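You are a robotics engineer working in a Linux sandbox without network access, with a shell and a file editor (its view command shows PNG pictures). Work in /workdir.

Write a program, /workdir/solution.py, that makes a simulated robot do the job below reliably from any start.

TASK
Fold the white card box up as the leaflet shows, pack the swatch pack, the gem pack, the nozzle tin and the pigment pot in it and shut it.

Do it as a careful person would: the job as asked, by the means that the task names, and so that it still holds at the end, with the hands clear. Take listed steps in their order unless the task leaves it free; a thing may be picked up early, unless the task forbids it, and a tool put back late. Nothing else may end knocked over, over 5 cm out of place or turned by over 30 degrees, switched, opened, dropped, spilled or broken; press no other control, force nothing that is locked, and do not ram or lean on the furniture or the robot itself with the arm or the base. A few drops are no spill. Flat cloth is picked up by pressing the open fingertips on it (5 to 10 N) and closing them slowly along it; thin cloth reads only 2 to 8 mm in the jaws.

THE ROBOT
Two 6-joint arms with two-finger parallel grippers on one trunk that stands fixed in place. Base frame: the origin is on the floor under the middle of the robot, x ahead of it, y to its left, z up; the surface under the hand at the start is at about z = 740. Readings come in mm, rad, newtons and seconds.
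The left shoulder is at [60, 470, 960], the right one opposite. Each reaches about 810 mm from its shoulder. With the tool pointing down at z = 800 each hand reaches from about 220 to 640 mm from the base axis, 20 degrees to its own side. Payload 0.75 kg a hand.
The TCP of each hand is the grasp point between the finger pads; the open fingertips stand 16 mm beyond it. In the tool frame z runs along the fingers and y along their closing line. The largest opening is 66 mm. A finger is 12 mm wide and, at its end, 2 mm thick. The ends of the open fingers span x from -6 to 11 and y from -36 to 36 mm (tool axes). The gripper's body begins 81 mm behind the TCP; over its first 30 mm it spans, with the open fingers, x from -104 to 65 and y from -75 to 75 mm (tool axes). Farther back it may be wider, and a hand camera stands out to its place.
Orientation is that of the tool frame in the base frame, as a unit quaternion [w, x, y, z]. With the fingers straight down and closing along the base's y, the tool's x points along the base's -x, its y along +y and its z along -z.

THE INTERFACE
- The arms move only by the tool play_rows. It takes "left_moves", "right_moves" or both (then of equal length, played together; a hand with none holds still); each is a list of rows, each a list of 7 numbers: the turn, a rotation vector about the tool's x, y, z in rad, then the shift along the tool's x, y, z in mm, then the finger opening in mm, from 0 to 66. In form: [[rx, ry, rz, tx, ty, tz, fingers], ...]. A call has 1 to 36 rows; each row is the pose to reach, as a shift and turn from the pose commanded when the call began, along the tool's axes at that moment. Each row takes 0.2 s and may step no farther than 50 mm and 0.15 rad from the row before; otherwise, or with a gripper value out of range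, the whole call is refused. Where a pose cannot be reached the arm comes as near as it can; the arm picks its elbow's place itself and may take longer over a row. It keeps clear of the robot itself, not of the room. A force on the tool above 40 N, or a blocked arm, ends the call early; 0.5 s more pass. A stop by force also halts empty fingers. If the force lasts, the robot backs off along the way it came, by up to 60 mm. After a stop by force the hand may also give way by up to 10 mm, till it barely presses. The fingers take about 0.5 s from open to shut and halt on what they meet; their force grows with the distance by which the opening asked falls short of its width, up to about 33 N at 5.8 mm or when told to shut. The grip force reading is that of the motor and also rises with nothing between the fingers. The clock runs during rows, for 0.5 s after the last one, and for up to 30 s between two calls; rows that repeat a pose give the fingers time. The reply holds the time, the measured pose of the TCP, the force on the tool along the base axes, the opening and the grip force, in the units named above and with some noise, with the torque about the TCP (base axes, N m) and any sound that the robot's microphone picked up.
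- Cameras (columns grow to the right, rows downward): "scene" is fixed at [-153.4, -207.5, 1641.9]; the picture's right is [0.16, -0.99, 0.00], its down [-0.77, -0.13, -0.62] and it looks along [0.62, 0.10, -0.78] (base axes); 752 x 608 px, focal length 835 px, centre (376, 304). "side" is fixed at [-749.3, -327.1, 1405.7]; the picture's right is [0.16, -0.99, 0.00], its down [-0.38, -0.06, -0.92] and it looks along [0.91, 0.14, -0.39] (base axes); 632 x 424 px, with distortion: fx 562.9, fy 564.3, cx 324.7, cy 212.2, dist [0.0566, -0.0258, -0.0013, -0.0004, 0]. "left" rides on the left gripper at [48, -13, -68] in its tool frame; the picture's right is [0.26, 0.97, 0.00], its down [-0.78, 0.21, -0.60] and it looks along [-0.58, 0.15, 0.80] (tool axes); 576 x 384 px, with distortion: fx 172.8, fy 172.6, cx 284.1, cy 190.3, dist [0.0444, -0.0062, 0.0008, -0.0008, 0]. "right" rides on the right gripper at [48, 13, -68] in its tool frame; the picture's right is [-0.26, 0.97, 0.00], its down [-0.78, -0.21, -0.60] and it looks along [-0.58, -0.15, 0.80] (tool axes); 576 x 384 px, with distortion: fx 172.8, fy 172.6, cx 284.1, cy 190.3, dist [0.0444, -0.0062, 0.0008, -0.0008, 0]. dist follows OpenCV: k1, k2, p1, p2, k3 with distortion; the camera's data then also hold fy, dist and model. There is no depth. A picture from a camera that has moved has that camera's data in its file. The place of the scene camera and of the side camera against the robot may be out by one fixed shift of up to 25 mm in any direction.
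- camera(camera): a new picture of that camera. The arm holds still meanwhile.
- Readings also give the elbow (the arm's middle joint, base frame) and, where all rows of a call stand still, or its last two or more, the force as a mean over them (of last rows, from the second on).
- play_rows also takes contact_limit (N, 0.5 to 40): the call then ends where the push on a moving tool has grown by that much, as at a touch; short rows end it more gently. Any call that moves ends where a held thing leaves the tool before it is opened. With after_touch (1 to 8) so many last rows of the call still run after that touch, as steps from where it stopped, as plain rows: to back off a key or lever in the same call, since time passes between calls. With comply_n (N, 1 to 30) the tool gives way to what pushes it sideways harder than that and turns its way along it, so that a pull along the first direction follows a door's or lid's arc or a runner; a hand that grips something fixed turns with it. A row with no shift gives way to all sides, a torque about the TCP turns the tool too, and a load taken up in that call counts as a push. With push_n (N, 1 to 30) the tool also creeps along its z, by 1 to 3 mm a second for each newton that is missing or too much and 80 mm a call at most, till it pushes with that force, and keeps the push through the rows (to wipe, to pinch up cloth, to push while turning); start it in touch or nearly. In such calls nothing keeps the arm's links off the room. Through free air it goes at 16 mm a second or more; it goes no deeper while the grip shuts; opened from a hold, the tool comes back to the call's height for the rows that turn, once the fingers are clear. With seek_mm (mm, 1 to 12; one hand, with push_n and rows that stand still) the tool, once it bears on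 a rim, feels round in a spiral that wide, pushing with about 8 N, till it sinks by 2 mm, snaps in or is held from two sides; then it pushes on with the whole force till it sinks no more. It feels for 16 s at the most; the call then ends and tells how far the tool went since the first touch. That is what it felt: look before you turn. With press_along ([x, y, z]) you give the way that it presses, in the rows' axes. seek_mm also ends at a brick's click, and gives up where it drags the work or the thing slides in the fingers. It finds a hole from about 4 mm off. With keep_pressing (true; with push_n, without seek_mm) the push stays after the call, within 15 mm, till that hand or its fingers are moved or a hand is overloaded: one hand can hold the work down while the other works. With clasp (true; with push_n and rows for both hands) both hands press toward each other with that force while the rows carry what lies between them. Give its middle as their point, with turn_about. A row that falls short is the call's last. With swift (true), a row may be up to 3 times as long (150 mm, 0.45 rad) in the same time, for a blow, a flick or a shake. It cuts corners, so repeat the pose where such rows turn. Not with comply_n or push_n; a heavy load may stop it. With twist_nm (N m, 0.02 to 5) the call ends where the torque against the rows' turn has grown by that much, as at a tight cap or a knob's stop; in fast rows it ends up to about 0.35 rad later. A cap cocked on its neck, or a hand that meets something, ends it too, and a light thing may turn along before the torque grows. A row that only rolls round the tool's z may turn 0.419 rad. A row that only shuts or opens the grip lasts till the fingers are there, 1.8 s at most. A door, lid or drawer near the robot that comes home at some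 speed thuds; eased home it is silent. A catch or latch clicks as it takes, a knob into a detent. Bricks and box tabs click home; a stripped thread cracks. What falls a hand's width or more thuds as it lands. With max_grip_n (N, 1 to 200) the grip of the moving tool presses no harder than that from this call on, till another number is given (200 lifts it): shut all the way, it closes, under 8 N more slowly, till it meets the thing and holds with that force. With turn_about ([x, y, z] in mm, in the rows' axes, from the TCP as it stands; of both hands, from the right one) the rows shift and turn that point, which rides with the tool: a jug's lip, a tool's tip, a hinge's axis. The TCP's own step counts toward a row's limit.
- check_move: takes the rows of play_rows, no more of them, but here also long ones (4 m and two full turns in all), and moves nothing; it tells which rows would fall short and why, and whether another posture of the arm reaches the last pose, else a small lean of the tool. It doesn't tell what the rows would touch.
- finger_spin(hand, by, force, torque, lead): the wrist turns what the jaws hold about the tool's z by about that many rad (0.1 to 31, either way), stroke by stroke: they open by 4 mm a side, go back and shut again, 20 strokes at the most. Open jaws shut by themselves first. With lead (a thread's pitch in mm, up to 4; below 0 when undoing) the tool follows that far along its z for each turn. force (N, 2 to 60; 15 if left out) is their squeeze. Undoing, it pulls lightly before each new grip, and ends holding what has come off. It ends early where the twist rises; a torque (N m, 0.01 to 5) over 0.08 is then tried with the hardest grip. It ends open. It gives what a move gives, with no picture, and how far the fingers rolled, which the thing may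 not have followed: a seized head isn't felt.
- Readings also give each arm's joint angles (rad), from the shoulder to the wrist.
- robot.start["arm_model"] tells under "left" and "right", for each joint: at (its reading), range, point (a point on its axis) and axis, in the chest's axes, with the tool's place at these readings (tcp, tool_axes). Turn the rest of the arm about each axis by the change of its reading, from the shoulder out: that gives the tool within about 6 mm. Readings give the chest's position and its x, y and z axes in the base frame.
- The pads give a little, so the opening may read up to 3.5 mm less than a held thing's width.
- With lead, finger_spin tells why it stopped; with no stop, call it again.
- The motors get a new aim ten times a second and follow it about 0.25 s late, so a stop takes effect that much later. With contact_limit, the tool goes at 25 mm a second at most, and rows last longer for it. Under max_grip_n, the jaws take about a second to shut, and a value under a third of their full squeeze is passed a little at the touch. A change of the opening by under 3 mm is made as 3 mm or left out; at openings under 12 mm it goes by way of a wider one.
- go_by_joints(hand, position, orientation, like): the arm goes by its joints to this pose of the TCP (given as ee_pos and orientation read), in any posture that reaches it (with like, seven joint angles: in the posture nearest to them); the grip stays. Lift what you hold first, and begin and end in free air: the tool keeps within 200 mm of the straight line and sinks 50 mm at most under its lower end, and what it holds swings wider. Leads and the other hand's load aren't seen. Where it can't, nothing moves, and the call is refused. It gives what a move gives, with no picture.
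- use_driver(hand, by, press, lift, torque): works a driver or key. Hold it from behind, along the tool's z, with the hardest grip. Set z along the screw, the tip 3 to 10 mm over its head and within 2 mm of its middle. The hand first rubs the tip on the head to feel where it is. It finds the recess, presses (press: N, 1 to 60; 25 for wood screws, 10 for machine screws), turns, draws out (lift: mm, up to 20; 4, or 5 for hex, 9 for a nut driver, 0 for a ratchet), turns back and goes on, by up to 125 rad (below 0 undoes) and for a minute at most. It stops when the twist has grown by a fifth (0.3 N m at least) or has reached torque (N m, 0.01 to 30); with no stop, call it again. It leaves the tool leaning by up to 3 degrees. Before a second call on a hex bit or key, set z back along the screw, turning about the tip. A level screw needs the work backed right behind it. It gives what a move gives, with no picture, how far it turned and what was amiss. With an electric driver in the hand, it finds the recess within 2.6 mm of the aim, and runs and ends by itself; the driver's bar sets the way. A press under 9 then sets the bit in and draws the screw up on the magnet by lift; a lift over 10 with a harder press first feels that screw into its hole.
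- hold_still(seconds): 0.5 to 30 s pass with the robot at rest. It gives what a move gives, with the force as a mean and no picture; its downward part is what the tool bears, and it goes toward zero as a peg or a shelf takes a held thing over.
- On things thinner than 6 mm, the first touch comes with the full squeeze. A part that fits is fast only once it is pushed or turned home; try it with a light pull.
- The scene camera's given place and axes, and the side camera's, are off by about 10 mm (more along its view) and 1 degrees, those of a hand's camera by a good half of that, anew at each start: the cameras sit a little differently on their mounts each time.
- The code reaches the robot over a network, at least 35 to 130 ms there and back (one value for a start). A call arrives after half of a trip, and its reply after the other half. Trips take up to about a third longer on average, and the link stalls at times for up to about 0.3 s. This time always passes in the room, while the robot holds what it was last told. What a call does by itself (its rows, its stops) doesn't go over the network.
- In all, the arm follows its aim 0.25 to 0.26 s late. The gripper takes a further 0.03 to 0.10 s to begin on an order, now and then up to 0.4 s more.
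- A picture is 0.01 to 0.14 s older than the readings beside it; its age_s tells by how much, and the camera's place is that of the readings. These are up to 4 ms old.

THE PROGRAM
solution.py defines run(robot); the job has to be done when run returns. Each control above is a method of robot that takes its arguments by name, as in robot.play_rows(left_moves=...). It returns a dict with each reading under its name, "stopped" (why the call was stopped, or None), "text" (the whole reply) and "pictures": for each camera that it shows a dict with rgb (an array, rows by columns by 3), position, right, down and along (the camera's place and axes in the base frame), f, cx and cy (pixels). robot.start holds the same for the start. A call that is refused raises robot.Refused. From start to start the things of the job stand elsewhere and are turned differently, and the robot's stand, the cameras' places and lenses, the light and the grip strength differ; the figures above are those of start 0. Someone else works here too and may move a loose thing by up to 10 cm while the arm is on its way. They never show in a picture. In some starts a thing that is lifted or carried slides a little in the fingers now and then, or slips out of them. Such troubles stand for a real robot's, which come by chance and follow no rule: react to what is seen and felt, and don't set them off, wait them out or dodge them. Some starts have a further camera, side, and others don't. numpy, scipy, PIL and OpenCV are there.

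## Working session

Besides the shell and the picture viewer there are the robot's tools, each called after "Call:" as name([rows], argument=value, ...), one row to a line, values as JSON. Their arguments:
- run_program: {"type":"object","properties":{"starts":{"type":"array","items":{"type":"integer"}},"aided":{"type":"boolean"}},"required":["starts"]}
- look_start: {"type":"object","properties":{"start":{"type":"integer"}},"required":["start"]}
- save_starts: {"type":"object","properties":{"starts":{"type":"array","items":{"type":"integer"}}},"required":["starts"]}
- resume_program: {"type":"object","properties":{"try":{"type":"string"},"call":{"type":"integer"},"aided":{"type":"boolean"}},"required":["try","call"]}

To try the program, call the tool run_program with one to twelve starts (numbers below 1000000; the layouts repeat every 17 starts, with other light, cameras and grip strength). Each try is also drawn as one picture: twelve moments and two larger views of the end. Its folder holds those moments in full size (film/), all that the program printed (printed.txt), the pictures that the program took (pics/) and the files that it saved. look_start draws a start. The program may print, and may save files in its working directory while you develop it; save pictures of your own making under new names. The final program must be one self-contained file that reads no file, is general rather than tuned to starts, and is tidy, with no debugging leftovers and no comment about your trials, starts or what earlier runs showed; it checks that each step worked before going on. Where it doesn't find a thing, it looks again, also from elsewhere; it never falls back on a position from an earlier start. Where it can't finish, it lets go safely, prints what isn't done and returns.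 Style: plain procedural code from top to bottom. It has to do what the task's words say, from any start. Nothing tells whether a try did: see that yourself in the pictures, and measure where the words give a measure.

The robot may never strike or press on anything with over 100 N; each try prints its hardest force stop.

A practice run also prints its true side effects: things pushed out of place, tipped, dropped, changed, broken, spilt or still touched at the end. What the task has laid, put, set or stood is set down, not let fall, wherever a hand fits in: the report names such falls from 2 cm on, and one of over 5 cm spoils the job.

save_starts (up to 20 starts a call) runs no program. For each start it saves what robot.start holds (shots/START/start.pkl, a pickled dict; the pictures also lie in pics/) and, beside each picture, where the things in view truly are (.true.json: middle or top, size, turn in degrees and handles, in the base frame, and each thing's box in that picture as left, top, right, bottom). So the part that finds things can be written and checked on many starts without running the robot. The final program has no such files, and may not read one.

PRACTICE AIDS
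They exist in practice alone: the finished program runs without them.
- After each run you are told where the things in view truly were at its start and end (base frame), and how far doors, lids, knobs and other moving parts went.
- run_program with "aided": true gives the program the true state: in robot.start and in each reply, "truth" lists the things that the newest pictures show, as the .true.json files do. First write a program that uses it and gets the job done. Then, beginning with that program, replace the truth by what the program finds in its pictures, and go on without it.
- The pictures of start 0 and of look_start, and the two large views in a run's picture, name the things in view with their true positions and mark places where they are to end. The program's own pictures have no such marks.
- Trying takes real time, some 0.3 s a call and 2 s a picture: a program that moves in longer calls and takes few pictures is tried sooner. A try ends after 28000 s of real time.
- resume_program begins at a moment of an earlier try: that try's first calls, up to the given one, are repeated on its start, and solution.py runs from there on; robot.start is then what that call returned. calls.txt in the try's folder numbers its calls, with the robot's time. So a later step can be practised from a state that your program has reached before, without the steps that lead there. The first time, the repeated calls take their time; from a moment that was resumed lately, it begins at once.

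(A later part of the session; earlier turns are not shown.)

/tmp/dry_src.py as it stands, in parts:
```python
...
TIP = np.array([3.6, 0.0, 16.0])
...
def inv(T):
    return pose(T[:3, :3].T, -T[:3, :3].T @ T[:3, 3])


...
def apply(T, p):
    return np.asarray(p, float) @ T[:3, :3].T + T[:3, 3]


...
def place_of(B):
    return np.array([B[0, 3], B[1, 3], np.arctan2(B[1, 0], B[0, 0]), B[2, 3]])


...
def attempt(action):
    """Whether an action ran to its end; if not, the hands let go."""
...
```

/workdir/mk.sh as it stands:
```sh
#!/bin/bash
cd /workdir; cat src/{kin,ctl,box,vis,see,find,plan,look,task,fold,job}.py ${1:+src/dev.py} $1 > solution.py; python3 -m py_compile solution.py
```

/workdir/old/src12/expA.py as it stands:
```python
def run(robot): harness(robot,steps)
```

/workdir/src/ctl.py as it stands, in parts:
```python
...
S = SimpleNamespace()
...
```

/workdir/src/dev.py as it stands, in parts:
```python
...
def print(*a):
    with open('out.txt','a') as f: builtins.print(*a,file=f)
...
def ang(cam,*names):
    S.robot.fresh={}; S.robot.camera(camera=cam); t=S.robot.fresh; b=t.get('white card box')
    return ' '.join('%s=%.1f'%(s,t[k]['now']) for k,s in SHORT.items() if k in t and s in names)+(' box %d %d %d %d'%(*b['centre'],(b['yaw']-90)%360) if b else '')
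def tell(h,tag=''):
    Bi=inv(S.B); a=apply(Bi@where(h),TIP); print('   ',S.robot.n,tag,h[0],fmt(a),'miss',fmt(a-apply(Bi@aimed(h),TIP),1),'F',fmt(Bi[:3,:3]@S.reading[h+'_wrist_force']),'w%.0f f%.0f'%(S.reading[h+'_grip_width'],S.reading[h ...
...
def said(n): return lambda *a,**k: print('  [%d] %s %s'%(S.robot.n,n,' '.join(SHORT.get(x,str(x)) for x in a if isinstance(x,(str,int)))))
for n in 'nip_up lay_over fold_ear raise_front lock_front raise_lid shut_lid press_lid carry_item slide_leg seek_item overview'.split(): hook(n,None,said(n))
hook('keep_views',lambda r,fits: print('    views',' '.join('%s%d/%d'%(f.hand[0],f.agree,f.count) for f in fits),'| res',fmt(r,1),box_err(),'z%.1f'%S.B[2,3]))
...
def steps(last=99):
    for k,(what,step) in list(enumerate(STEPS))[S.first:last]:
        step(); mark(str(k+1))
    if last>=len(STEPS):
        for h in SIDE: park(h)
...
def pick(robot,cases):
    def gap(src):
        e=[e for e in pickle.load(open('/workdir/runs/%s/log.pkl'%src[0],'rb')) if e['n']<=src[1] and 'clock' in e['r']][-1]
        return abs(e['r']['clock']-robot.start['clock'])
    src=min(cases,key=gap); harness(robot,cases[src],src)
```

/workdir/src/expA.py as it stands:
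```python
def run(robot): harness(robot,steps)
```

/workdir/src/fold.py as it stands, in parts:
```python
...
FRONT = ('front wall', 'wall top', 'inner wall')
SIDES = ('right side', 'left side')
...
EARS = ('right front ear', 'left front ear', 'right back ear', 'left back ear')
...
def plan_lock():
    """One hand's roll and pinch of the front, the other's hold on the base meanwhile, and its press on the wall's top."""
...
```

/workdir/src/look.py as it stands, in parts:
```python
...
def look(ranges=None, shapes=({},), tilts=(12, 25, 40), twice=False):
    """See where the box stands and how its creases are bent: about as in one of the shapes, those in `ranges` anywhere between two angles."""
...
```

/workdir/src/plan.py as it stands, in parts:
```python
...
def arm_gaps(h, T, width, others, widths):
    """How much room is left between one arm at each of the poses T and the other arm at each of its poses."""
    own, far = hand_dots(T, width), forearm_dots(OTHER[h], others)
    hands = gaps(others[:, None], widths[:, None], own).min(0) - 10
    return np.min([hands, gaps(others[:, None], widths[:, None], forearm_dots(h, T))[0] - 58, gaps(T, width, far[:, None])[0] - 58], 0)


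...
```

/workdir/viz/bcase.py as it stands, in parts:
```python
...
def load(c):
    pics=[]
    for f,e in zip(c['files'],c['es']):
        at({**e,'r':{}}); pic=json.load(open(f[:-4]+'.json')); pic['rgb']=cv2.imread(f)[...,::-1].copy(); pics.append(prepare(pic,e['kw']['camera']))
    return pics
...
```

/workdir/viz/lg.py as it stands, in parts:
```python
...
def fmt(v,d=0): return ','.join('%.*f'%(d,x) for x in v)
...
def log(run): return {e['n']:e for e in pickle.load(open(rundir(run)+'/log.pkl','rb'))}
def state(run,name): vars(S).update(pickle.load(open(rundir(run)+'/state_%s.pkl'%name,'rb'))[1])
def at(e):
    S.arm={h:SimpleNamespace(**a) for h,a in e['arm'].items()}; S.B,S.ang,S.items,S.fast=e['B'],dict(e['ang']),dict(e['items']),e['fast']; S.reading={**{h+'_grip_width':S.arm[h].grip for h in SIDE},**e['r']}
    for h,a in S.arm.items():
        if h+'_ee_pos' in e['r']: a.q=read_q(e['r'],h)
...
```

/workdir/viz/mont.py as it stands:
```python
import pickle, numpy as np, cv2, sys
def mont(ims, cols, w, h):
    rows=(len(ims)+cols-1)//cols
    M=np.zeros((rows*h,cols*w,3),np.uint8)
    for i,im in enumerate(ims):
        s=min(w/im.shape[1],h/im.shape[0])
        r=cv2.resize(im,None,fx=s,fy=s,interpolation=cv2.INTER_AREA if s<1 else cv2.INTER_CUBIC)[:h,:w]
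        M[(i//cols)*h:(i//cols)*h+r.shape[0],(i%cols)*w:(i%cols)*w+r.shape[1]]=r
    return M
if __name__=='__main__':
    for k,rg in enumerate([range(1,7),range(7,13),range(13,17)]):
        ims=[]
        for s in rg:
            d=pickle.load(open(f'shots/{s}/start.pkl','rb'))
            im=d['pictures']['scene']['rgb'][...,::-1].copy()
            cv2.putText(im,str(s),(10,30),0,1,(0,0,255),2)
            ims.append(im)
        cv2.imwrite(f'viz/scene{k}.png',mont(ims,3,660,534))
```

```bash
cd /workdir && nproc && (for g in "0 1 2 3 4 5" "6 7 8 9 10 11" "12 13 14 15 16"; do python3 viz/dry.py $g > /tmp/dry_${g// /_}.txt 2>&1 & done; wait; cat /tmp/dry_*_*.txt | cut -c1-420)
```

```text
2
L0 376,-154,40 cpu 35 sim 1748 calls 703: |find_ever |centre_bl gem>548,278 noz>596,206 slide>402,5,92 |fold_side |fold_ears |fold_fron |fold_lid |pack_item swa>356,-346 swa>box gem>box noz>box pig>box |shut_box
L1 295,-124,32 cpu 39 sim 1779 calls 719: |find_ever |centre_bl swa>548,278 pig>596,350 slide>359,-38,32 slide>402,20,80 |fold_side |fold_ears |fold_fron |fold_lid slide>392,20,86 |pack_item swa>box gem>box noz>428,182 noz>box pig>box |shut_box
L2 333,-16,96 cpu 33 sim 1636 calls 660: |find_ever |centre_bl gem>332,302 slide>392,-10,96 |fold_side |fold_ears |fold_fron |fold_lid |pack_item swa>box gem>box noz>box pig>box |shut_box
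L3 378,-55,57 cpu 32 sim 1691 calls 675: |find_ever |centre_bl swa>572,398 slide>402,5,92 |fold_side |fold_ears |fold_fron |fold_lid |pack_item swa>box gem>box noz>box pig>box |shut_box
L4 304,-179,77 cpu 36 sim 1772 calls 715: |find_ever |centre_bl swa>308,-706 noz>572,206 pig>620,278 slide>412,-25,92 |fold_side slide>402,-40,92 |fold_ears |fold_fron |fold_lid |pack_item swa>box gem>500,134 gem>box noz>box pig>box |shut_box
L5 487,-49,105 cpu 22 sim 1700 calls 689: |find_ever |centre_bl gem>500,302 noz>308,278 slide>402,5,92 |fold_side |fold_ears |fold_fron |fold_lid |pack_item swa>box gem>box noz>box pig>box |shut_box
L12 286,-304,28 cpu 37 sim 1887 calls 771: |find_ever |centre_bl swa>524,278 gem>620,-226 noz>596,206 pig>476,158 slide>356,-119,28 pig>476,206 slide>379,-57,60 pig>620,134 slide>402,5,92 |fold_side |fold_ears |fold_fron |fold_lid |pack_item swa>box gem>box noz>box pig>box |shut_box
L13 418,-43,91 cpu 29 sim 1669 calls 667: |find_ever |centre_bl pig>572,422 slide>402,5,91 |fold_side |fold_ears |fold_fron |fold_lid |pack_item swa>box gem>box noz>box pig>box |shut_box
L14 342,-120,79 cpu 35 sim 1727 calls 691: |find_ever |centre_bl gem>308,-658 noz>548,254 pig>596,326 slide>402,5,86 |fold_side |fold_ears |fold_fron |fold_lid |pack_item swa>box gem>box noz>box pig>box |shut_box
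L15 344,-46,69 cpu 28 sim 1647 calls 659: |find_ever |centre_bl slide>402,5,92 |fold_side |fold_ears |fold_fron |fold_lid |pack_item swa>box gem>box noz>box pig>box |shut_box
L16 436,-69,85 cpu 33 sim 1706 calls 688: |find_ever |centre_bl gem>548,302 noz>548,446 slide>402,5,92 |fold_side |fold_ears |fold_fron |fold_lid |pack_item swa>box gem>box noz>box pig>box |shut_box
L6 344,-154,113 cpu 34 sim 1701 calls 686: |find_ever |centre_bl gem>500,326 pig>380,398 slide>402,5,92 |fold_side |fold_ears |fold_fron |fold_lid |pack_item swa>box gem>box noz>box pig>box |shut_box
L7 454,-114,113 cpu 38 sim 1694 calls 686: |find_ever |centre_bl swa>548,326 noz>404,302 slide>402,5,92 |fold_side |fold_ears |fold_fron |fold_lid |pack_item swa>box gem>box noz>box pig>box |shut_box
L8 451,-26,92 cpu 33 sim 1650 calls 667: |find_ever |centre_bl gem>428,398 slide>402,5,92 |fold_side |fold_ears |fold_fron |fold_lid |pack_item swa>box gem>box noz>box pig>box |shut_box
L9 320,-30,121 cpu 35 sim 1702 calls 689: |find_ever |centre_bl swa>572,374 pig>524,278 slide>402,5,92 |fold_side |fold_ears |fold_fron |fold_lid |pack_item swa>box gem>box noz>box pig>box |shut_box
L10 293,-180,21 cpu 33 sim 1782 calls 722: |find_ever |centre_bl swa>572,230 gem>500,158 pig>356,-418 slide>364,-78,21 gem>620,158 slide>388,-44,54 slide>412,-10,86 |fold_side |fold_ears |fold_fron |fold_lid |pack_item swa>box gem>box noz>box pig>box |shut_box
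L11 367,-51,120 cpu 23 sim 1737 calls 701: |find_ever |centre_bl swa>380,326 gem>500,326 noz>572,446 slide>402,5,92 |fold_side |fold_ears |fold_fron |fold_lid |pack_item swa>box gem>box noz>box pig>box |shut_box
```

```bash
cd /workdir && cat > viz/lockplan.py <<'EOF'
import sys; sys.path.insert(0,'/workdir/viz'); runs=sys.argv[1:]; sys.argv=sys.argv[:1]
from lg import *
for run in runs:
    L=log(run); state(run,'4'); seen=0
    for n in sorted(L):
        e=L[n]
        if e['call']=='camera' and 'check_box' in e['by'] and 'lock_front' in e['by']:
            at(e); S.slack=0
            try: roll,holder,push=plan_lock()
            except Trouble as t: print(run,n,t); continue
            g=arm_gaps(roll.hand,roll.T[-1:],roll.width[-1:],push.T,push.width)[:,0]
            Bi=inv(S.B)
            print(run,n,fmt(place_of(S.B)[:3]*[1,1,57.3]),'roll',roll.hand[0],fmt(apply(Bi@roll.T[-1],TIP)),fmt((Bi@roll.T[-1])[:3,2],2),'push',fmt(apply(Bi@push.T[1],TIP)),'z',fmt((Bi@push.T[1])[:3,2],2),'x',fmt((Bi@push.T[1])[:3,0],2),'gaps',fmt(g),'margins',fmt(push.margins))
            try:
                S.ang.update({**dict(zip(FRONT,(89.5,86,93))),**dict.fromkeys(SIDES+EARS,89.)})
            except Exception: pass
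EOF
python3 viz/lockplan.py 075_start{12,35,36,37,38,40,41,42,43}
```

```text
075_start12 516 401,-11,86 roll l 73,-30,16 -0.00,0.17,-0.98 push 72,62,59 z 0.41,-0.49,-0.77 x 0.77,0.64,-0.00 gaps 39,25 margins 26,69,19,99
075_start35 434 402,27,78 roll l 73,-30,16 0.00,0.17,-0.98 push 72,62,59 z 0.41,-0.49,-0.77 x 0.77,0.64,-0.00 gaps 39,25 margins 29,69,22,99
075_start35 459 402,17,77 roll l 73,-30,16 0.00,0.17,-0.98 push 72,62,59 z 0.41,-0.49,-0.77 x 0.77,0.64,-0.00 gaps 37,25 margins 24,69,23,99
075_start35 484 404,9,76 roll l 73,-30,16 0.00,0.17,-0.98 push 72,62,59 z 0.41,-0.49,-0.77 x 0.77,0.64,-0.00 gaps 27,25 margins 21,69,26,99
075_start36 371 403,-16,105 roll l 73,-30,16 -0.00,0.17,-0.98 push 72,62,59 z -0.00,-0.50,-0.87 x -1.00,0.00,0.00 gaps 36,36 margins 88,89,9,99
075_start37 412 416,-13,86 roll l 73,-40,16 0.00,-0.17,-0.98 push 72,62,59 z 0.22,-0.60,-0.77 x -0.94,-0.34,0.00 gaps 19,16 margins 73,69,15,99
075_start37 439 417,-11,86 roll l 73,-40,16 -0.00,-0.17,-0.98 push 72,62,59 z 0.22,-0.60,-0.77 x -0.94,-0.34,0.00 gaps 18,16 margins 71,69,16,99
075_start37 474 426,4,87 roll l 73,-40,16 0.00,-0.17,-0.98 push 72,62,59 z 0.22,-0.60,-0.77 x -0.94,-0.34,0.00 gaps 20,16 margins 57,69,24,99
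075_start37 507 435,17,87 roll l 73,-30,16 -0.00,0.17,-0.98 push 72,62,59 z 0.41,-0.49,-0.77 x 0.77,0.64,-0.00 gaps 39,25 margins 46,69,52,99
075_start38 475 416,-25,90 roll l 73,-40,16 0.00,-0.17,-0.98 push 72,62,59 z 0.22,-0.60,-0.77 x -0.94,-0.34,0.00 gaps 25,16 margins 72,69,12,99
075_start38 526 418,-25,91 roll l 73,-40,16 -0.00,-0.17,-0.98 push 72,62,59 z 0.22,-0.60,-0.77 x -0.94,-0.34,0.00 gaps 25,16 margins 71,69,14,99
075_start38 606 423,-25,91 roll l 73,-40,16 -0.00,-0.17,-0.98 push 72,62,59 z 0.22,-0.60,-0.77 x -0.94,-0.34,0.00 gaps 24,16 margins 71,69,18,99
075_start38 645 423,-22,91 roll l 73,-40,16 0.00,-0.17,-0.98 push 72,62,59 z 0.22,-0.60,-0.77 x -0.94,-0.34,0.00 gaps 25,16 margins 70,69,18,99
075_start40 473 382,0,92 roll l 73,-30,17 -0.00,0.34,-0.94 push 72,62,59 z 0.17,-0.47,-0.87 x 0.94,0.34,-0.00 gaps 46,39 margins 39,89,9,99
075_start41 404 401,-10,86 roll l 73,-30,16 0.00,0.17,-0.98 push 72,62,59 z 0.41,-0.49,-0.77 x 0.77,0.64,-0.00 gaps 39,25 margins 32,69,19,99
075_start42 433 399,-9,87 roll l 73,-30,16 0.00,0.17,-0.98 push 72,62,59 z 0.32,-0.38,-0.87 x 0.77,0.64,-0.00 gaps 34,19 margins 56,89,31,99
075_start43 433 425,-10,86 roll l 73,-40,16 -0.00,-0.17,-0.98 push 72,62,59 z 0.22,-0.60,-0.77 x -0.94,-0.34,0.00 gaps 16,16 margins 68,69,25,94
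075_start43 496 404,4,90 roll l 73,-30,16 -0.00,0.17,-0.98 push 72,62,59 z 0.17,-0.47,-0.87 x 0.94,0.34,-0.00 gaps 29,26 margins 46,89,27,99
```

```bash
cd /workdir && grep -E '^==' runs/075_start42/out.txt runs/075_start41/out.txt | grep -E '== [56]'; cat > src/expB.py <<'EOF'
def wall():
    print(ang('scene','top','in','fw')); attempt(press_wall); print(ang('scene','top','in','fw')); look(); print(ang('scene','top','in','fw')); tell('left'); tell('right')
def run(robot): pick(robot,{('075_start42',N42):wall,('075_start38',475):lambda: steps(5)})
EOF
```

```text
runs/075_start42/out.txt:== 5 call 471 t 960
runs/075_start42/out.txt:== 6 call 655 t 1288
runs/075_start41/out.txt:== 5 call 442 t 905
runs/075_start41/out.txt:== 6 call 604 t 1202
```

```bash
cd /workdir && sed -i 's/N42/655/' src/expB.py && ./mk.sh src/expB.py
```

```text
(no output)
```

Call:
resume_program(try="075_start42", call=655, aided=true)

```text
start 42: the program ran to its end; ended at 1314 s after 17 calls; force stops 0; side effects: none; picture: runs/076_start42/film.png
truly, at the start (base frame, mm): white card box middle [451.0, -26.0, 741.0], turned -178.0 degrees; swatch pack middle [340.0, 253.0, 750.0], turned -175.0 degrees; white card box inside top [451.0, -28.0, 743.0], turned -178.0 degrees; gem pack middle [545.0, 210.0, 750.0], turned -103.0 degrees; nozzle tin middle [527.0, 305.0, 750.0], turned 120.0 degrees; pigment pot middle [620.0, 288.0, 751.0], turned -149.0 degrees; white card box inner wall middle [445.0, 137.0, 741.0], turned to -0.0 degrees (shut 90.0, open 0.0); white card box wall top middle [446.0, 107.0, 741.0], turned to -0.0 degrees (shut 90.0, open 0.0); white card box right front ear middle [334.0, 72.0, 741.0], turned to -0.0 degrees (shut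 90.0, open 0.0); white card box front wall middle [447.0, 77.0, 741.0], turned to -0.0 degrees (shut 90.0, open 0.0); white card box right side middle [338.0, -31.0, 741.0], turned to -0.0 degrees (shut 90.0, open 0.0); white card box right back ear middle [343.0, -133.0, 741.0], turned to 0.0 degrees (shut 90.0, open 0.0); white card box left front ear middle [560.0, 81.0, 741.0], turned to -0.0 degrees (shut 90.0, open 0.0); white card box back wall middle [456.0, -129.0, 741.0], turned to -0.0 degrees (shut 90.0, open 0.0); white card box right lid wing middle [358.0, -234.0, 741.0], turned to 0.0 degrees (shut 90.0, open 0.0); white card box lid middle [460.0, -227.0, 741.0], turned to 0.0 degrees (shut 90.0, open 0.0)
truly, at the end (base frame, mm): white card box middle [399.0, -2.0, 741.0], turned 178.0 degrees; swatch pack middle [340.0, 253.0, 750.0], turned -175.0 degrees; white card box inside top [399.0, -3.0, 743.0], turned 178.0 degrees; gem pack middle [431.0, 403.0, 750.0], turned 169.0 degrees; nozzle tin middle [527.0, 305.0, 750.0], turned 120.0 degrees; pigment pot middle [620.0, 288.0, 751.0], turned -149.0 degrees; white card box lid flap middle [392.0, -252.0, 849.0], turned to 68.7 degrees (shut 90.0, open 0.0); white card box right lid wing middle [311.0, -182.0, 814.0], turned to 86.5 degrees (shut 90.0, open 0.0); white card box left lid wing middle [476.0, -187.0, 814.0], turned to 89.9 degrees (shut 90.0, open 0.0); white card box lid middle [394.0, -191.0, 794.0], turned to 5.7 degrees (shut 90.0, open 0.0); white card box right back ear middle [340.0, -74.0, 768.0], turned to 88.7 degrees (shut 90.0, open 0.0); white card box left back ear middle [455.0, -78.0, 768.0], turned to 86.7 degrees (shut 90.0, open 0.0); white card box back wall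 middle [397.0, -103.0, 751.0], turned to 21.8 degrees (shut 90.0, open 0.0); white card box right side middle [313.0, 1.0, 768.0], turned to 89.2 degrees (shut 90.0, open 0.0); white card box left side middle [486.0, -4.0, 768.0], turned to 89.2 degrees (shut 90.0, open 0.0); white card box wall top middle [402.0, 72.0, 795.0], turned to 88.4 degrees (shut 90.0, open 0.0)
truly, parts that move: white card box inner wall turns from 90 (shut) to 0 (open) degrees: -0 at the start, -0 to 124.3 on the way, 90.8 at the end; white card box wall top turns from 90 (shut) to 0 (open) degrees: -0 at the start, -0.1 to 89.5 on the way, 88.4 at the end; white card box right front ear turns from 90 (shut) to 0 (open) degrees: -0 at the start, -10.7 to 152.4 on the way, 89.6 at the end; white card box front wall turns from 90 (shut) to 0 (open) degrees: -0 at the start, -0.1 to 94.5 on the way, 89.5 at the end; white card box right side turns from 90 (shut) to 0 (open) degrees: -0 at the start, -0 to 139.8 on the way, 89.2 at the end; white card box right back ear turns from 90 (shut) to 0 (open) degrees: 0 at the start, -10.7 to 156.6 on the way, 88.7 at the end; white card box left front ear turns from 90 (shut) to 0 (open) degrees: -0 at the start, -13.6 to 161.1 on the way, 89.6 at the end; white card box back wall turns from 90 (shut) to 0 (open) degrees: -0 at the start, -0.2 to 21.8 on the way, 21.8 at the end
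26
    672  r -119,12,293 miss 1.1,0.4,3.3 F -4,3,-2 w66 f0
```

Call:
resume_program(try="075_start38", call=475, aided=true)

```text
start 38: the program ran to its end; ended at 1064 s after 41 calls; force stops 0; side effects: none; picture: runs/077_start38/film.png
truly, at the start (base frame, mm): white card box middle [304.0, -179.0, 741.0], turned 167.0 degrees; swatch pack middle [544.0, -46.0, 750.0], turned -107.0 degrees; white card box inside top [304.0, -181.0, 743.0], turned 167.0 degrees; gem pack middle [692.0, 160.0, 750.0], turned -146.0 degrees; nozzle tin middle [382.0, 65.0, 750.0], turned -130.0 degrees; pigment pot middle [536.0, 91.0, 751.0], turned 39.0 degrees; white card box left side middle [414.0, -205.0, 741.0], turned to -0.0 degrees (shut 90.0, open 0.0); white card box left back ear middle [391.0, -304.0, 741.0], turned to 0.0 degrees (shut 90.0, open 0.0); white card box back wall middle [281.0, -280.0, 741.0], turned to -0.0 degrees (shut 90.0, open 0.0); white card box left front ear middle [437.0, -105.0, 741.0], turned to -0.0 degrees (shut 90.0, open 0.0); white card box left lid wing middle [358.0, -401.0, 741.0], turned to 0.0 degrees (shut 90.0, open 0.0); white card box front wall middle [327.0, -79.0, 741.0], turned to -0.0 degrees (shut 90.0, open 0.0); white card box lid middle [259.0, -375.0, 741.0], turned to 0.0 degrees (shut 90.0, open 0.0); white card box wall top middle [334.0, -49.0, 741.0], turned to -0.0 degrees (shut 90.0, open 0.0); box leaflet middle [579.0, -480.0, 873.0], turned -134.0 degrees; white card box right side middle [194.0, -154.0, 741.0], turned to 0.0 degrees (shut 90.0, open 0.0)
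truly, at the end (base frame, mm): white card box middle [420.0, -24.0, 742.0], turned -180.0 degrees; swatch pack middle [312.0, -680.0, 750.0], turned -40.0 degrees; white card box inside top [420.0, -26.0, 743.0], turned -180.0 degrees; gem pack middle [692.0, 160.0, 750.0], turned -146.0 degrees; nozzle tin middle [571.0, 236.0, 750.0], turned 18.0 degrees; pigment pot middle [645.0, 306.0, 751.0], turned 111.0 degrees; white card box right back ear middle [363.0, -99.0, 769.0], turned to 86.6 degrees (shut 90.0, open 0.0); white card box left back ear middle [478.0, -96.0, 769.0], turned to 92.4 degrees (shut 90.0, open 0.0); white card box back wall middle [420.0, -128.0, 741.0], turned to -0.0 degrees (shut 90.0, open 0.0); white card box right side middle [333.0, -25.0, 768.0], turned to 88.8 degrees (shut 90.0, open 0.0); white card box lid middle [421.0, -226.0, 741.0], turned to 0.0 degrees (shut 90.0, open 0.0); white card box wall top middle [420.0, 49.0, 795.0], turned to 78.1 degrees (shut 90.0, open 0.0); white card box right lid wing middle [319.0, -229.0, 742.0], turned to 0.0 degrees (shut 90.0, open 0.0); white card box left side middle [507.0, -24.0, 768.0], turned to 88.8 degrees (shut 90.0, open 0.0); white card box left lid wing middle [523.0, -228.0, 742.0], turned to 0.0 degrees (shut 90.0, open 0.0); white card box inner wall middle [420.0, 45.0, 770.0], turned to 101.0 degrees (shut 90.0, open 0.0)
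truly, parts that move: white card box left side turns from 90 (shut) to 0 (open) degrees: -0 at the start, -0 to 142.4 on the way, 88.8 at the end; white card box left back ear turns from 90 (shut) to 0 (open) degrees: 0 at the start, -13 to 163.1 on the way, 92.4 at the end; white card box back wall turns from 90 (shut) to 0 (open) degrees: -0 at the start, -0.1 to 0.1 on the way, -0 at the end; white card box left front ear turns from 90 (shut) to 0 (open) degrees: -0 at the start, -12.8 to 162.8 on the way, 89.6 at the end; white card box left lid wing turns from 90 (shut) to 0 (open) degrees: 0 at the start, 0 to 0 on the way, 0 at the end; white card box front wall turns from 90 (shut) to 0 (open) degrees: -0 at the start, -0.1 to 91.1 on the way, 89.6 at the end; white card box lid turns from 90 (shut) to 0 (open) degrees: 0 at the start, -0.1 to 0 on the way, 0 at the end; white card box wall top turns from 90 (shut) to 0 (open) degrees: -0 at the start, -0 to 79.6 on the way, 78.1 at the end
 B+=87/87 B-=93/92 top=86/78 in=93/101
== 5 call 516 t 1064
```

```bash
cd /workdir; python3 - <<'EOF'
import cv2,glob,numpy as np,pickle
for f in sorted(glob.glob('start0/pics/*.png')):
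    im=cv2.imread(f); print(f,im.shape,im.mean().round(2),np.percentile(im,[1,50,99,99.9]))
for s in (0,23,17,34,51,68,6):
    try: d=pickle.load(open('shots/%d/start.pkl'%s,'rb'))
    except Exception as e: print(s,e); continue
    print(s,{k:(p['rgb'].mean().round(2),int(p['rgb'].max()),p['rgb'].std().round(2)) for k,p in d['pictures'].items()})
d=pickle.load(open('shots/0/start.pkl','rb')); print(d['text'][:1500])
EOF
ls runs | head -20; ls runs | grep -E 'start(0|23)$'
```

```text
start0/pics/000_left.png (384, 576, 3) 5.57 [  0.   0. 240. 255.]
start0/pics/000_right.png (384, 576, 3) 6.9 [  0.   0. 244. 255.]
start0/pics/000_scene.png (608, 752, 3) 4.52 [  0.   0. 212. 255.]
start0/pics/000_side.png (424, 632, 3) 4.61 [  0.   0. 211. 255.]
0 {'scene': (np.float64(0.75), 9, np.float64(1.13)), 'right': (np.float64(0.23), 3, np.float64(0.45)), 'left': (np.float64(0.22), 3, np.float64(0.43)), 'side': (np.float64(0.22), 3, np.float64(0.43))}
23 {'scene': (np.float64(0.39), 202, np.float64(1.21)), 'right': (np.float64(0.34), 30, np.float64(0.64)), 'left': (np.float64(0.63), 8, np.float64(0.97)), 'side': (np.float64(0.28), 4, np.float64(0.51))}
17 {'scene': (np.float64(129.48), 255, np.float64(76.22)), 'right': (np.float64(113.72), 236, np.float64(65.01)), 'left': (np.float64(130.93), 239, np.float64(68.74)), 'side': (np.float64(118.16), 255, np.float64(66.37))}
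34 {'scene': (np.float64(90.36), 214, np.float64(52.81)), 'right': (np.float64(97.76), 201, np.float64(60.04)), 'left': (np.float64(107.58), 224, np.float64(62.66)), 'side': (np.float64(106.48), 227, np.float64(65.0))}
51 {'scene': (np.float64(113.32), 255, np.float64(69.36)), 'right': (np.float64(94.17), 221, np.float64(60.52)), 'left': (np.float64(107.75), 210, np.float64(60.0)), 'side': (np.float64(109.28), 219, np.float64(59.26))}
68 {'scene': (np.float64(122.27), 255, np.float64(58.38)), 'right': (np.float64(132.95), 255, np.float64(75.31)), 'left': (np.float64(123.52), 227, np.float64(67.54)), 'side': (np.float64(131.68), 255, np.float64(71.38))}
6 {'scene': (np.float64(121.92), 255, np.float64(69.38)), 'right': (np.float64(133.61), 255, np.float64(78.7)), 'left': (np.float64(132.9), 255, np.float64(80.77)), 'side': (np.float64(115.67), 229, np.float64(54.36))}
clock: 0.0
left_ee_pos: [386.4, 160.6, 973.3]
left_orientation: [-0.005, 0.001, 1.0, 0.005]
left_wrist_force: [0.3, -0.2, 0.2]
left_wrist_torque: [0.01, 0.0, 0.03]
left_grip_width: 66.0
left_finger_force: 0.0
left_joint angles: [0.759, 0.342, 0.0, 1.396, 0.0, 1.417, 0.757]
left_elbow: [173.9, 362.1, 1223.1]
right_ee_pos: [336.4, -112.0, 1047.3]
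right_orientation: [-0.004, -0.001, 1.0, -0.005]
right_wrist_force: [-0.7, 0.0, 0.5]
right_wrist_torque: [-0.02, -0.01, 0.0]
right_grip_width: 66.0
right_finger_force: 0.0
right_joint angles: [0.915, 0.339, 0.0, 1.154, 0.0, 1.663, 0.911]
right_elbow: [155.2, -346.8, 1223.1]
chest position: [-0.1, -0.1, 959.9]
chest axes: [[1.0, 0.0, 0.0], [0.0, 1.0, 0.0], [0.0, 0.0, 1.0]]
002_start1
004_start8
005_start0
005_start2
006_start13
006_start30
006_start8
007_start13
008_start13
009_start13
010_start8
011_start8
012_start8
013_start8
014_start8
015_start8
016_start8
017_start8
018_start8
019_start8
005_start0
```

```bash
cd /workdir && python3 - <<'EOF'
import cv2,glob,numpy as np,pickle
rows=[]
for s in (0,23):
    d=pickle.load(open('shots/%d/start.pkl'%s,'rb')); row=[]
    for k in ('scene','left','right'):
        im=d['pictures'][k]['rgb'].astype(np.float32); g=cv2.GaussianBlur(im,(0,0),3)
        lo,hi=np.percentile(g,[0.5,99.9]); print(s,k,lo,hi)
        row.append(cv2.resize(np.clip((g-lo)/(hi-lo)*255,0,255).astype(np.uint8)[...,::-1],(420,300)))
    rows.append(np.hstack(row))
cv2.imwrite('viz/a.png',np.vstack(rows))
EOF
ls runs/005_start0 runs/005_start0/pics | head -40
```

```text
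0 scene 0.33642545104026794 1.483743444323542
0 left 0.0772015642374754 0.4879304221272484
0 right 0.08547498557716608 0.4843019322454932
23 scene 0.15778980970382692 2.3932328011993427
23 left 0.27459913060069085 1.2653617020845482
23 right 0.13984344802796841 1.7178625411987767
runs/005_start0:
calls.txt
film
film.png
log.pkl
pics
printed.txt
solution.py

runs/005_start0/pics:
000_left.json
000_left.png
000_right.json
000_right.png
000_scene.json
000_scene.png
000_side.json
000_side.png
001_scene.json
001_scene.png
002_right.json
002_right.png
004_scene.json
004_scene.png
005_right.json
005_right.png
007_scene.json
007_scene.png
008_right.json
008_right.png
095_scene.json
095_scene.png
096_right.json
096_right.png
```

View /workdir/viz/a.png

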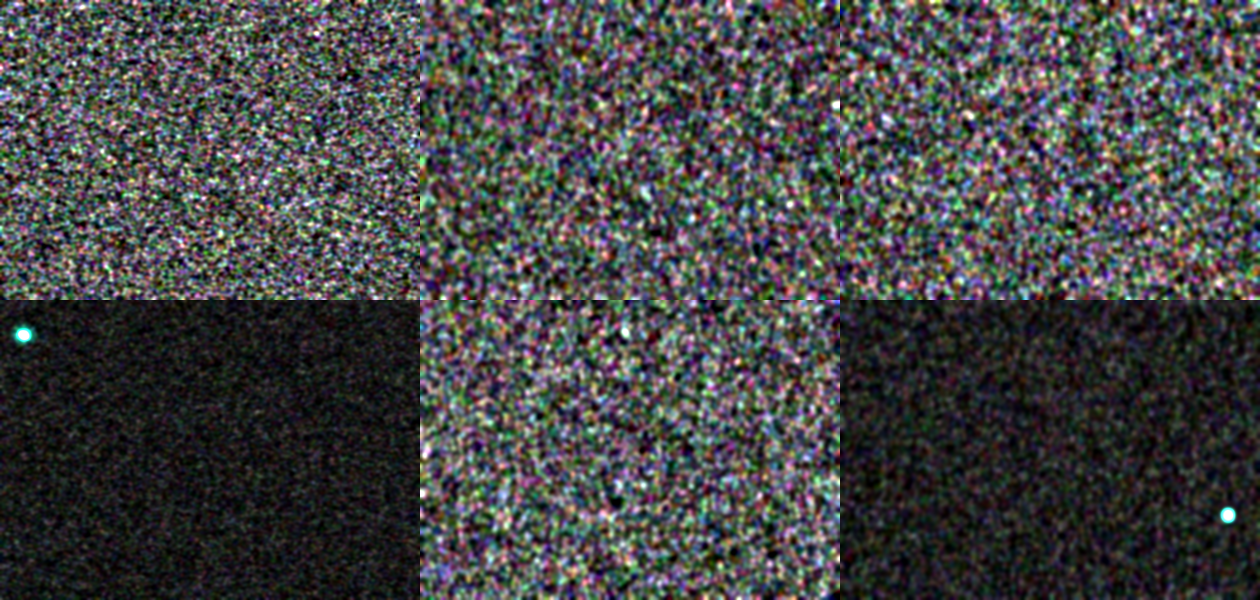

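```bash
cd /workdir && sed -i "s/shut_lid press_lid carry_item/shut_lid press_lid press_wall carry_item/" src/dev.py && ./mk.sh src/expA.py
```

```text
(no output)
```

Call:
run_program(starts=[44,45,46,47,48,49,50,52,53,54,55,56], aided=true)

```text
start 44: the program ran to its end; ended at 1768 s after 906 calls; force stops 0; side effects: none; picture: runs/078_start44/film.png
truly, at the start (base frame, mm): white card box middle [293.0, -180.0, 741.0], turned 111.0 degrees; swatch pack middle [448.0, 64.0, 750.0], turned -82.0 degrees; white card box inside top [291.0, -181.0, 743.0], turned 111.0 degrees; gem pack middle [567.0, 3.0, 750.0], turned 135.0 degrees; nozzle tin middle [646.0, -244.0, 750.0], turned -113.0 degrees; pigment pot middle [484.0, -5.0, 751.0], turned -135.0 degrees; white card box left side middle [334.0, -285.0, 741.0], turned to -0.0 degrees (shut 90.0, open 0.0); white card box left front ear middle [429.0, -248.0, 741.0], turned to -0.0 degrees (shut 90.0, open 0.0); white card box left back ear middle [238.0, -323.0, 741.0], turned to 0.0 degrees (shut 90.0, open 0.0); white card box right front ear middle [347.0, -37.0, 741.0], turned to -0.0 degrees (shut 90.0, open 0.0); white card box front wall middle [389.0, -142.0, 741.0], turned to -0.0 degrees (shut 90.0, open 0.0); white card box right side middle [251.0, -75.0, 741.0], turned to -0.0 degrees (shut 90.0, open 0.0); white card box wall top middle [417.0, -132.0, 741.0], turned to -0.0 degrees (shut 90.0, open 0.0); white card box inner wall middle [444.0, -121.0, 741.0], turned to -0.0 degrees (shut 90.0, open 0.0); white card box back wall middle [196.0, -218.0, 741.0], turned to -0.0 degrees (shut 90.0, open 0.0); box leaflet middle [488.0, -539.0, 873.0], turned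 -127.0 degrees
truly, at the end (base frame, mm): white card box middle [430.0, -3.0, 741.0], turned 168.0 degrees; swatch pack middle [455.0, -44.0, 768.0], turned -102.0 degrees; white card box inside top [430.0, -4.0, 743.0], turned 168.0 degrees; gem pack middle [464.0, -1.0, 768.0], turned 78.0 degrees; nozzle tin middle [475.0, 36.0, 767.0], turned -25.0 degrees; pigment pot middle [405.0, 40.0, 754.0], turned 144.0 degrees; box leaflet middle [488.0, -539.0, 873.0], turned -127.0 degrees; white card box right front ear middle [390.0, 81.0, 768.0], turned to 89.6 degrees (shut 90.0, open 0.0); white card box wall top middle [446.0, 69.0, 795.0], turned to 90.0 degrees (shut 90.0, open 0.0); white card box back wall middle [414.0, -79.0, 768.0], turned to 87.6 degrees (shut 90.0, open 0.0)
truly, parts that move: white card box left side turns from 90 (shut) to 0 (open) degrees: -0 at the start, -0 to 139.8 on the way, 89.3 at the end; white card box left front ear turns from 90 (shut) to 0 (open) degrees: -0 at the start, -10.6 to 161 on the way, 89.6 at the end; white card box left back ear turns from 90 (shut) to 0 (open) degrees: 0 at the start, -10.6 to 159.5 on the way, 89.4 at the end; white card box right front ear turns from 90 (shut) to 0 (open) degrees: -0 at the start, -14.4 to 160.1 on the way, 89.6 at the end; white card box front wall turns from 90 (shut) to 0 (open) degrees: -0 at the start, -0.1 to 94.6 on the way, 89.5 at the end; white card box right side turns from 90 (shut) to 0 (open) degrees: -0 at the start, -0 to 141.6 on the way, 89.3 at the end; white card box wall top turns from 90 (shut) to 0 (open) degrees: -0 at the start, -0 to 90.9 on the way, 90 at the end; white card box inner wall turns from 90 (shut) to 0 (open) degrees: -0 at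 the start, -0 to 130.8 on the way, 89.3 at the end
 B+=83/89 B-=83/89 W+=81/88 flap=77/87
== 8 call 905 t 1765

start 45: the program ran to its end; ended at 1222 s after 579 calls; force stops 4, the hardest at 47 N; side effects: none; picture: runs/078_start45/film.png
truly, at the start (base frame, mm): white card box middle [367.0, -51.0, 741.0], turned -150.0 degrees; swatch pack middle [354.0, 200.0, 750.0], turned 178.0 degrees; white card box inside top [368.0, -52.0, 743.0], turned -150.0 degrees; gem pack middle [484.0, 227.0, 750.0], turned -104.0 degrees; nozzle tin middle [512.0, 113.0, 750.0], turned -154.0 degrees; pigment pot middle [242.0, 354.0, 751.0], turned 68.0 degrees; white card box front wall middle [315.0, 39.0, 741.0], turned to -0.0 degrees (shut 90.0, open 0.0); white card box right side middle [269.0, -108.0, 741.0], turned to -0.0 degrees (shut 90.0, open 0.0); white card box back wall middle [419.0, -140.0, 741.0], turned to -0.0 degrees (shut 90.0, open 0.0); white card box wall top middle [300.0, 64.0, 741.0], turned to -0.0 degrees (shut 90.0, open 0.0); white card box left side middle [465.0, 7.0, 741.0], turned to -0.0 degrees (shut 90.0, open 0.0); white card box right front ear middle [218.0, -19.0, 741.0], turned to -0.0 degrees (shut 90.0, open 0.0); white card box right back ear middle [321.0, -196.0, 741.0], turned to 0.0 degrees (shut 90.0, open 0.0); white card box inner wall middle [285.0, 90.0, 741.0], turned to -0.0 degrees (shut 90.0, open 0.0); white card box left front ear middle [413.0, 95.0, 741.0], turned to -0.0 degrees (shut 90.0, open 0.0); white card box left back ear middle [516.0, -82.0, 741.0], turned to 0.0 degrees (shut 90.0, open 0.0)
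truly, at the end (base frame, mm): white card box middle [383.0, 9.0, 742.0], turned -174.0 degrees; swatch pack middle [375.0, 332.0, 750.0], turned 65.0 degrees; white card box inside top [383.0, 7.0, 743.0], turned -174.0 degrees; gem pack middle [520.0, 402.0, 750.0], turned -99.0 degrees; nozzle tin middle [470.0, 307.0, 750.0], turned 67.0 degrees; pigment pot middle [242.0, 354.0, 751.0], turned 68.0 degrees; white card box right side middle [293.0, 0.0, 768.0], turned to 81.7 degrees (shut 90.0, open 0.0); white card box right back ear middle [329.0, -71.0, 772.0], turned to 89.3 degrees (shut 90.0, open 0.0); white card box inner wall middle [372.0, 115.0, 812.0], turned to 53.6 degrees (shut 90.0, open 0.0); white card box right front ear middle [314.0, 77.0, 772.0], turned to 87.3 degrees (shut 90.0, open 0.0); white card box wall top middle [372.0, 122.0, 784.0], turned to 7.3 degrees (shut 90.0, open 0.0); white card box front wall middle [374.0, 102.0, 762.0], turned to 48.7 degrees (shut 90.0, open 0.0); white card box left back ear middle [452.0, -58.0, 773.0], turned to 90.3 degrees (shut 90.0, open 0.0); white card box back wall middle [393.0, -94.0, 742.0], turned to -0.0 degrees (shut 90.0, open 0.0); white card box left front ear middle [437.0, 88.0, 773.0], turned to 89.8 degrees (shut 90.0, open 0.0); white card box left side middle [473.0, 17.0, 768.0], turned to 80.3 degrees (shut 90.0, open 0.0)
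truly, parts that move: white card box front wall turns from 90 (shut) to 0 (open) degrees: -0 at the start, -0.1 to 96.2 on the way, 48.7 at the end; white card box right side turns from 90 (shut) to 0 (open) degrees: -0 at the start, -0 to 142.5 on the way, 81.7 at the end; white card box back wall turns from 90 (shut) to 0 (open) degrees: -0 at the start, -0 to 0.2 on the way, -0 at the end; white card box wall top turns from 90 (shut) to 0 (open) degrees: -0 at the start, -0 to 20.1 on the way, 7.3 at the end; white card box left side turns from 90 (shut) to 0 (open) degrees: -0 at the start, -0 to 139.6 on the way, 80.3 at the end; white card box right front ear turns from 90 (shut) to 0 (open) degrees: -0 at the start, -17.1 to 153.1 on the way, 87.3 at the end; white card box right back ear turns from 90 (shut) to 0 (open) degrees: 0 at the start, -17.1 to 157.4 on the way, 89.3 at the end; white card box inner wall turns from 90 (shut) to 0 (open) degrees: -0 at the start, -0 to 100.8 on the way, 53.6 at the end
nt:1960 < steps:2077 < harness:2096
== fail call 579 t 1222

start 46: the program ran to its end; ended at 1711 s after 871 calls; force stops 0; side effects: none; picture: runs/078_start46/film.png
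truly, at the start (base frame, mm): white card box middle [286.0, -304.0, 741.0], turned 118.0 degrees; swatch pack middle [359.0, -69.0, 750.0], turned -8.0 degrees; white card box inside top [285.0, -305.0, 743.0], turned 118.0 degrees; gem pack middle [521.0, -199.0, 750.0], turned -26.0 degrees; nozzle tin middle [477.0, 36.0, 750.0], turned 62.0 degrees; pigment pot middle [424.0, 100.0, 751.0], turned -35.0 degrees; box leaflet middle [501.0, -502.0, 873.0], turned -149.0 degrees; white card box left front ear middle [429.0, -357.0, 741.0], turned to -0.0 degrees (shut 90.0, open 0.0); white card box left side middle [338.0, -404.0, 741.0], turned to -0.0 degrees (shut 90.0, open 0.0); white card box front wall middle [378.0, -256.0, 741.0], turned to -0.0 degrees (shut 90.0, open 0.0); white card box wall top middle [404.0, -242.0, 741.0], turned to -0.0 degrees (shut 90.0, open 0.0); white card box inner wall middle [430.0, -229.0, 741.0], turned to -0.0 degrees (shut 90.0, open 0.0); white card box left back ear middle [247.0, -452.0, 741.0], turned to 0.0 degrees (shut 90.0, open 0.0); white card box back wall middle [194.0, -352.0, 741.0], turned to -0.0 degrees (shut 90.0, open 0.0); white card box right front ear middle [325.0, -156.0, 741.0], turned to -0.0 degrees (shut 90.0, open 0.0); white card box right side middle [234.0, -204.0, 741.0], turned to -0.0 degrees (shut 90.0, open 0.0)
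truly, at the end (base frame, mm): white card box middle [400.0, 11.0, 741.0], turned 176.0 degrees; swatch pack middle [365.0, -15.0, 753.0], turned -93.0 degrees; white card box inside top [400.0, 9.0, 743.0], turned 176.0 degrees; gem pack middle [428.0, -23.0, 753.0], turned 90.0 degrees; nozzle tin middle [432.0, 39.0, 753.0], turned 11.0 degrees; pigment pot middle [369.0, 49.0, 754.0], turned 50.0 degrees; box leaflet middle [501.0, -502.0, 873.0], turned -149.0 degrees; white card box wall top middle [405.0, 84.0, 794.0], turned to 90.8 degrees (shut 90.0, open 0.0); white card box right front ear middle [348.0, 88.0, 768.0], turned to 89.6 degrees (shut 90.0, open 0.0); white card box front wall middle [405.0, 88.0, 768.0], turned to 89.5 degrees (shut 90.0, open 0.0); white card box inner wall middle [405.0, 80.0, 768.0], turned to 88.4 degrees (shut 90.0, open 0.0); white card box lid flap middle [404.0, 76.0, 769.0], turned to 86.1 degrees (shut 90.0, open 0.0); white card box right back ear middle [338.0, -59.0, 768.0], turned to 89.5 degrees (shut 90.0, open 0.0); white card box back wall middle [395.0, -67.0, 768.0], turned to 87.7 degrees (shut 90.0, open 0.0)
truly, parts that move: white card box left front ear turns from 90 (shut) to 0 (open) degrees: -0 at the start, -9.8 to 162.2 on the way, 89.6 at the end; white card box left side turns from 90 (shut) to 0 (open) degrees: -0 at the start, -0 to 141.1 on the way, 89.5 at the end; white card box front wall turns from 90 (shut) to 0 (open) degrees: -0 at the start, -0.1 to 95.4 on the way, 89.5 at the end; white card box wall top turns from 90 (shut) to 0 (open) degrees: -0 at the start, -0 to 92.1 on the way, 90.8 at the end; white card box inner wall turns from 90 (shut) to 0 (open) degrees: -0 at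 the start, -0 to 121.5 on the way, 88.4 at the end; white card box left back ear turns from 90 (shut) to 0 (open) degrees: 0 at the start, -10 to 159.9 on the way, 89.5 at the end; white card box back wall turns from 90 (shut) to 0 (open) degrees: -0 at the start, -0.1 to 90.5 on the way, 87.7 at the end; white card box right front ear turns from 90 (shut) to 0 (open) degrees: -0 at the start, -19.4 to 152.6 on the way, 89.6 at the end
1 in=93/88 bw=86/88 lid=86/94 W+=81/88
== 8 call 870 t 1708

start 47: the program ran to its end; ended at 1706 s after 866 calls; force stops 2, the hardest at 42 N; side effects: none; picture: runs/078_start47/film.png
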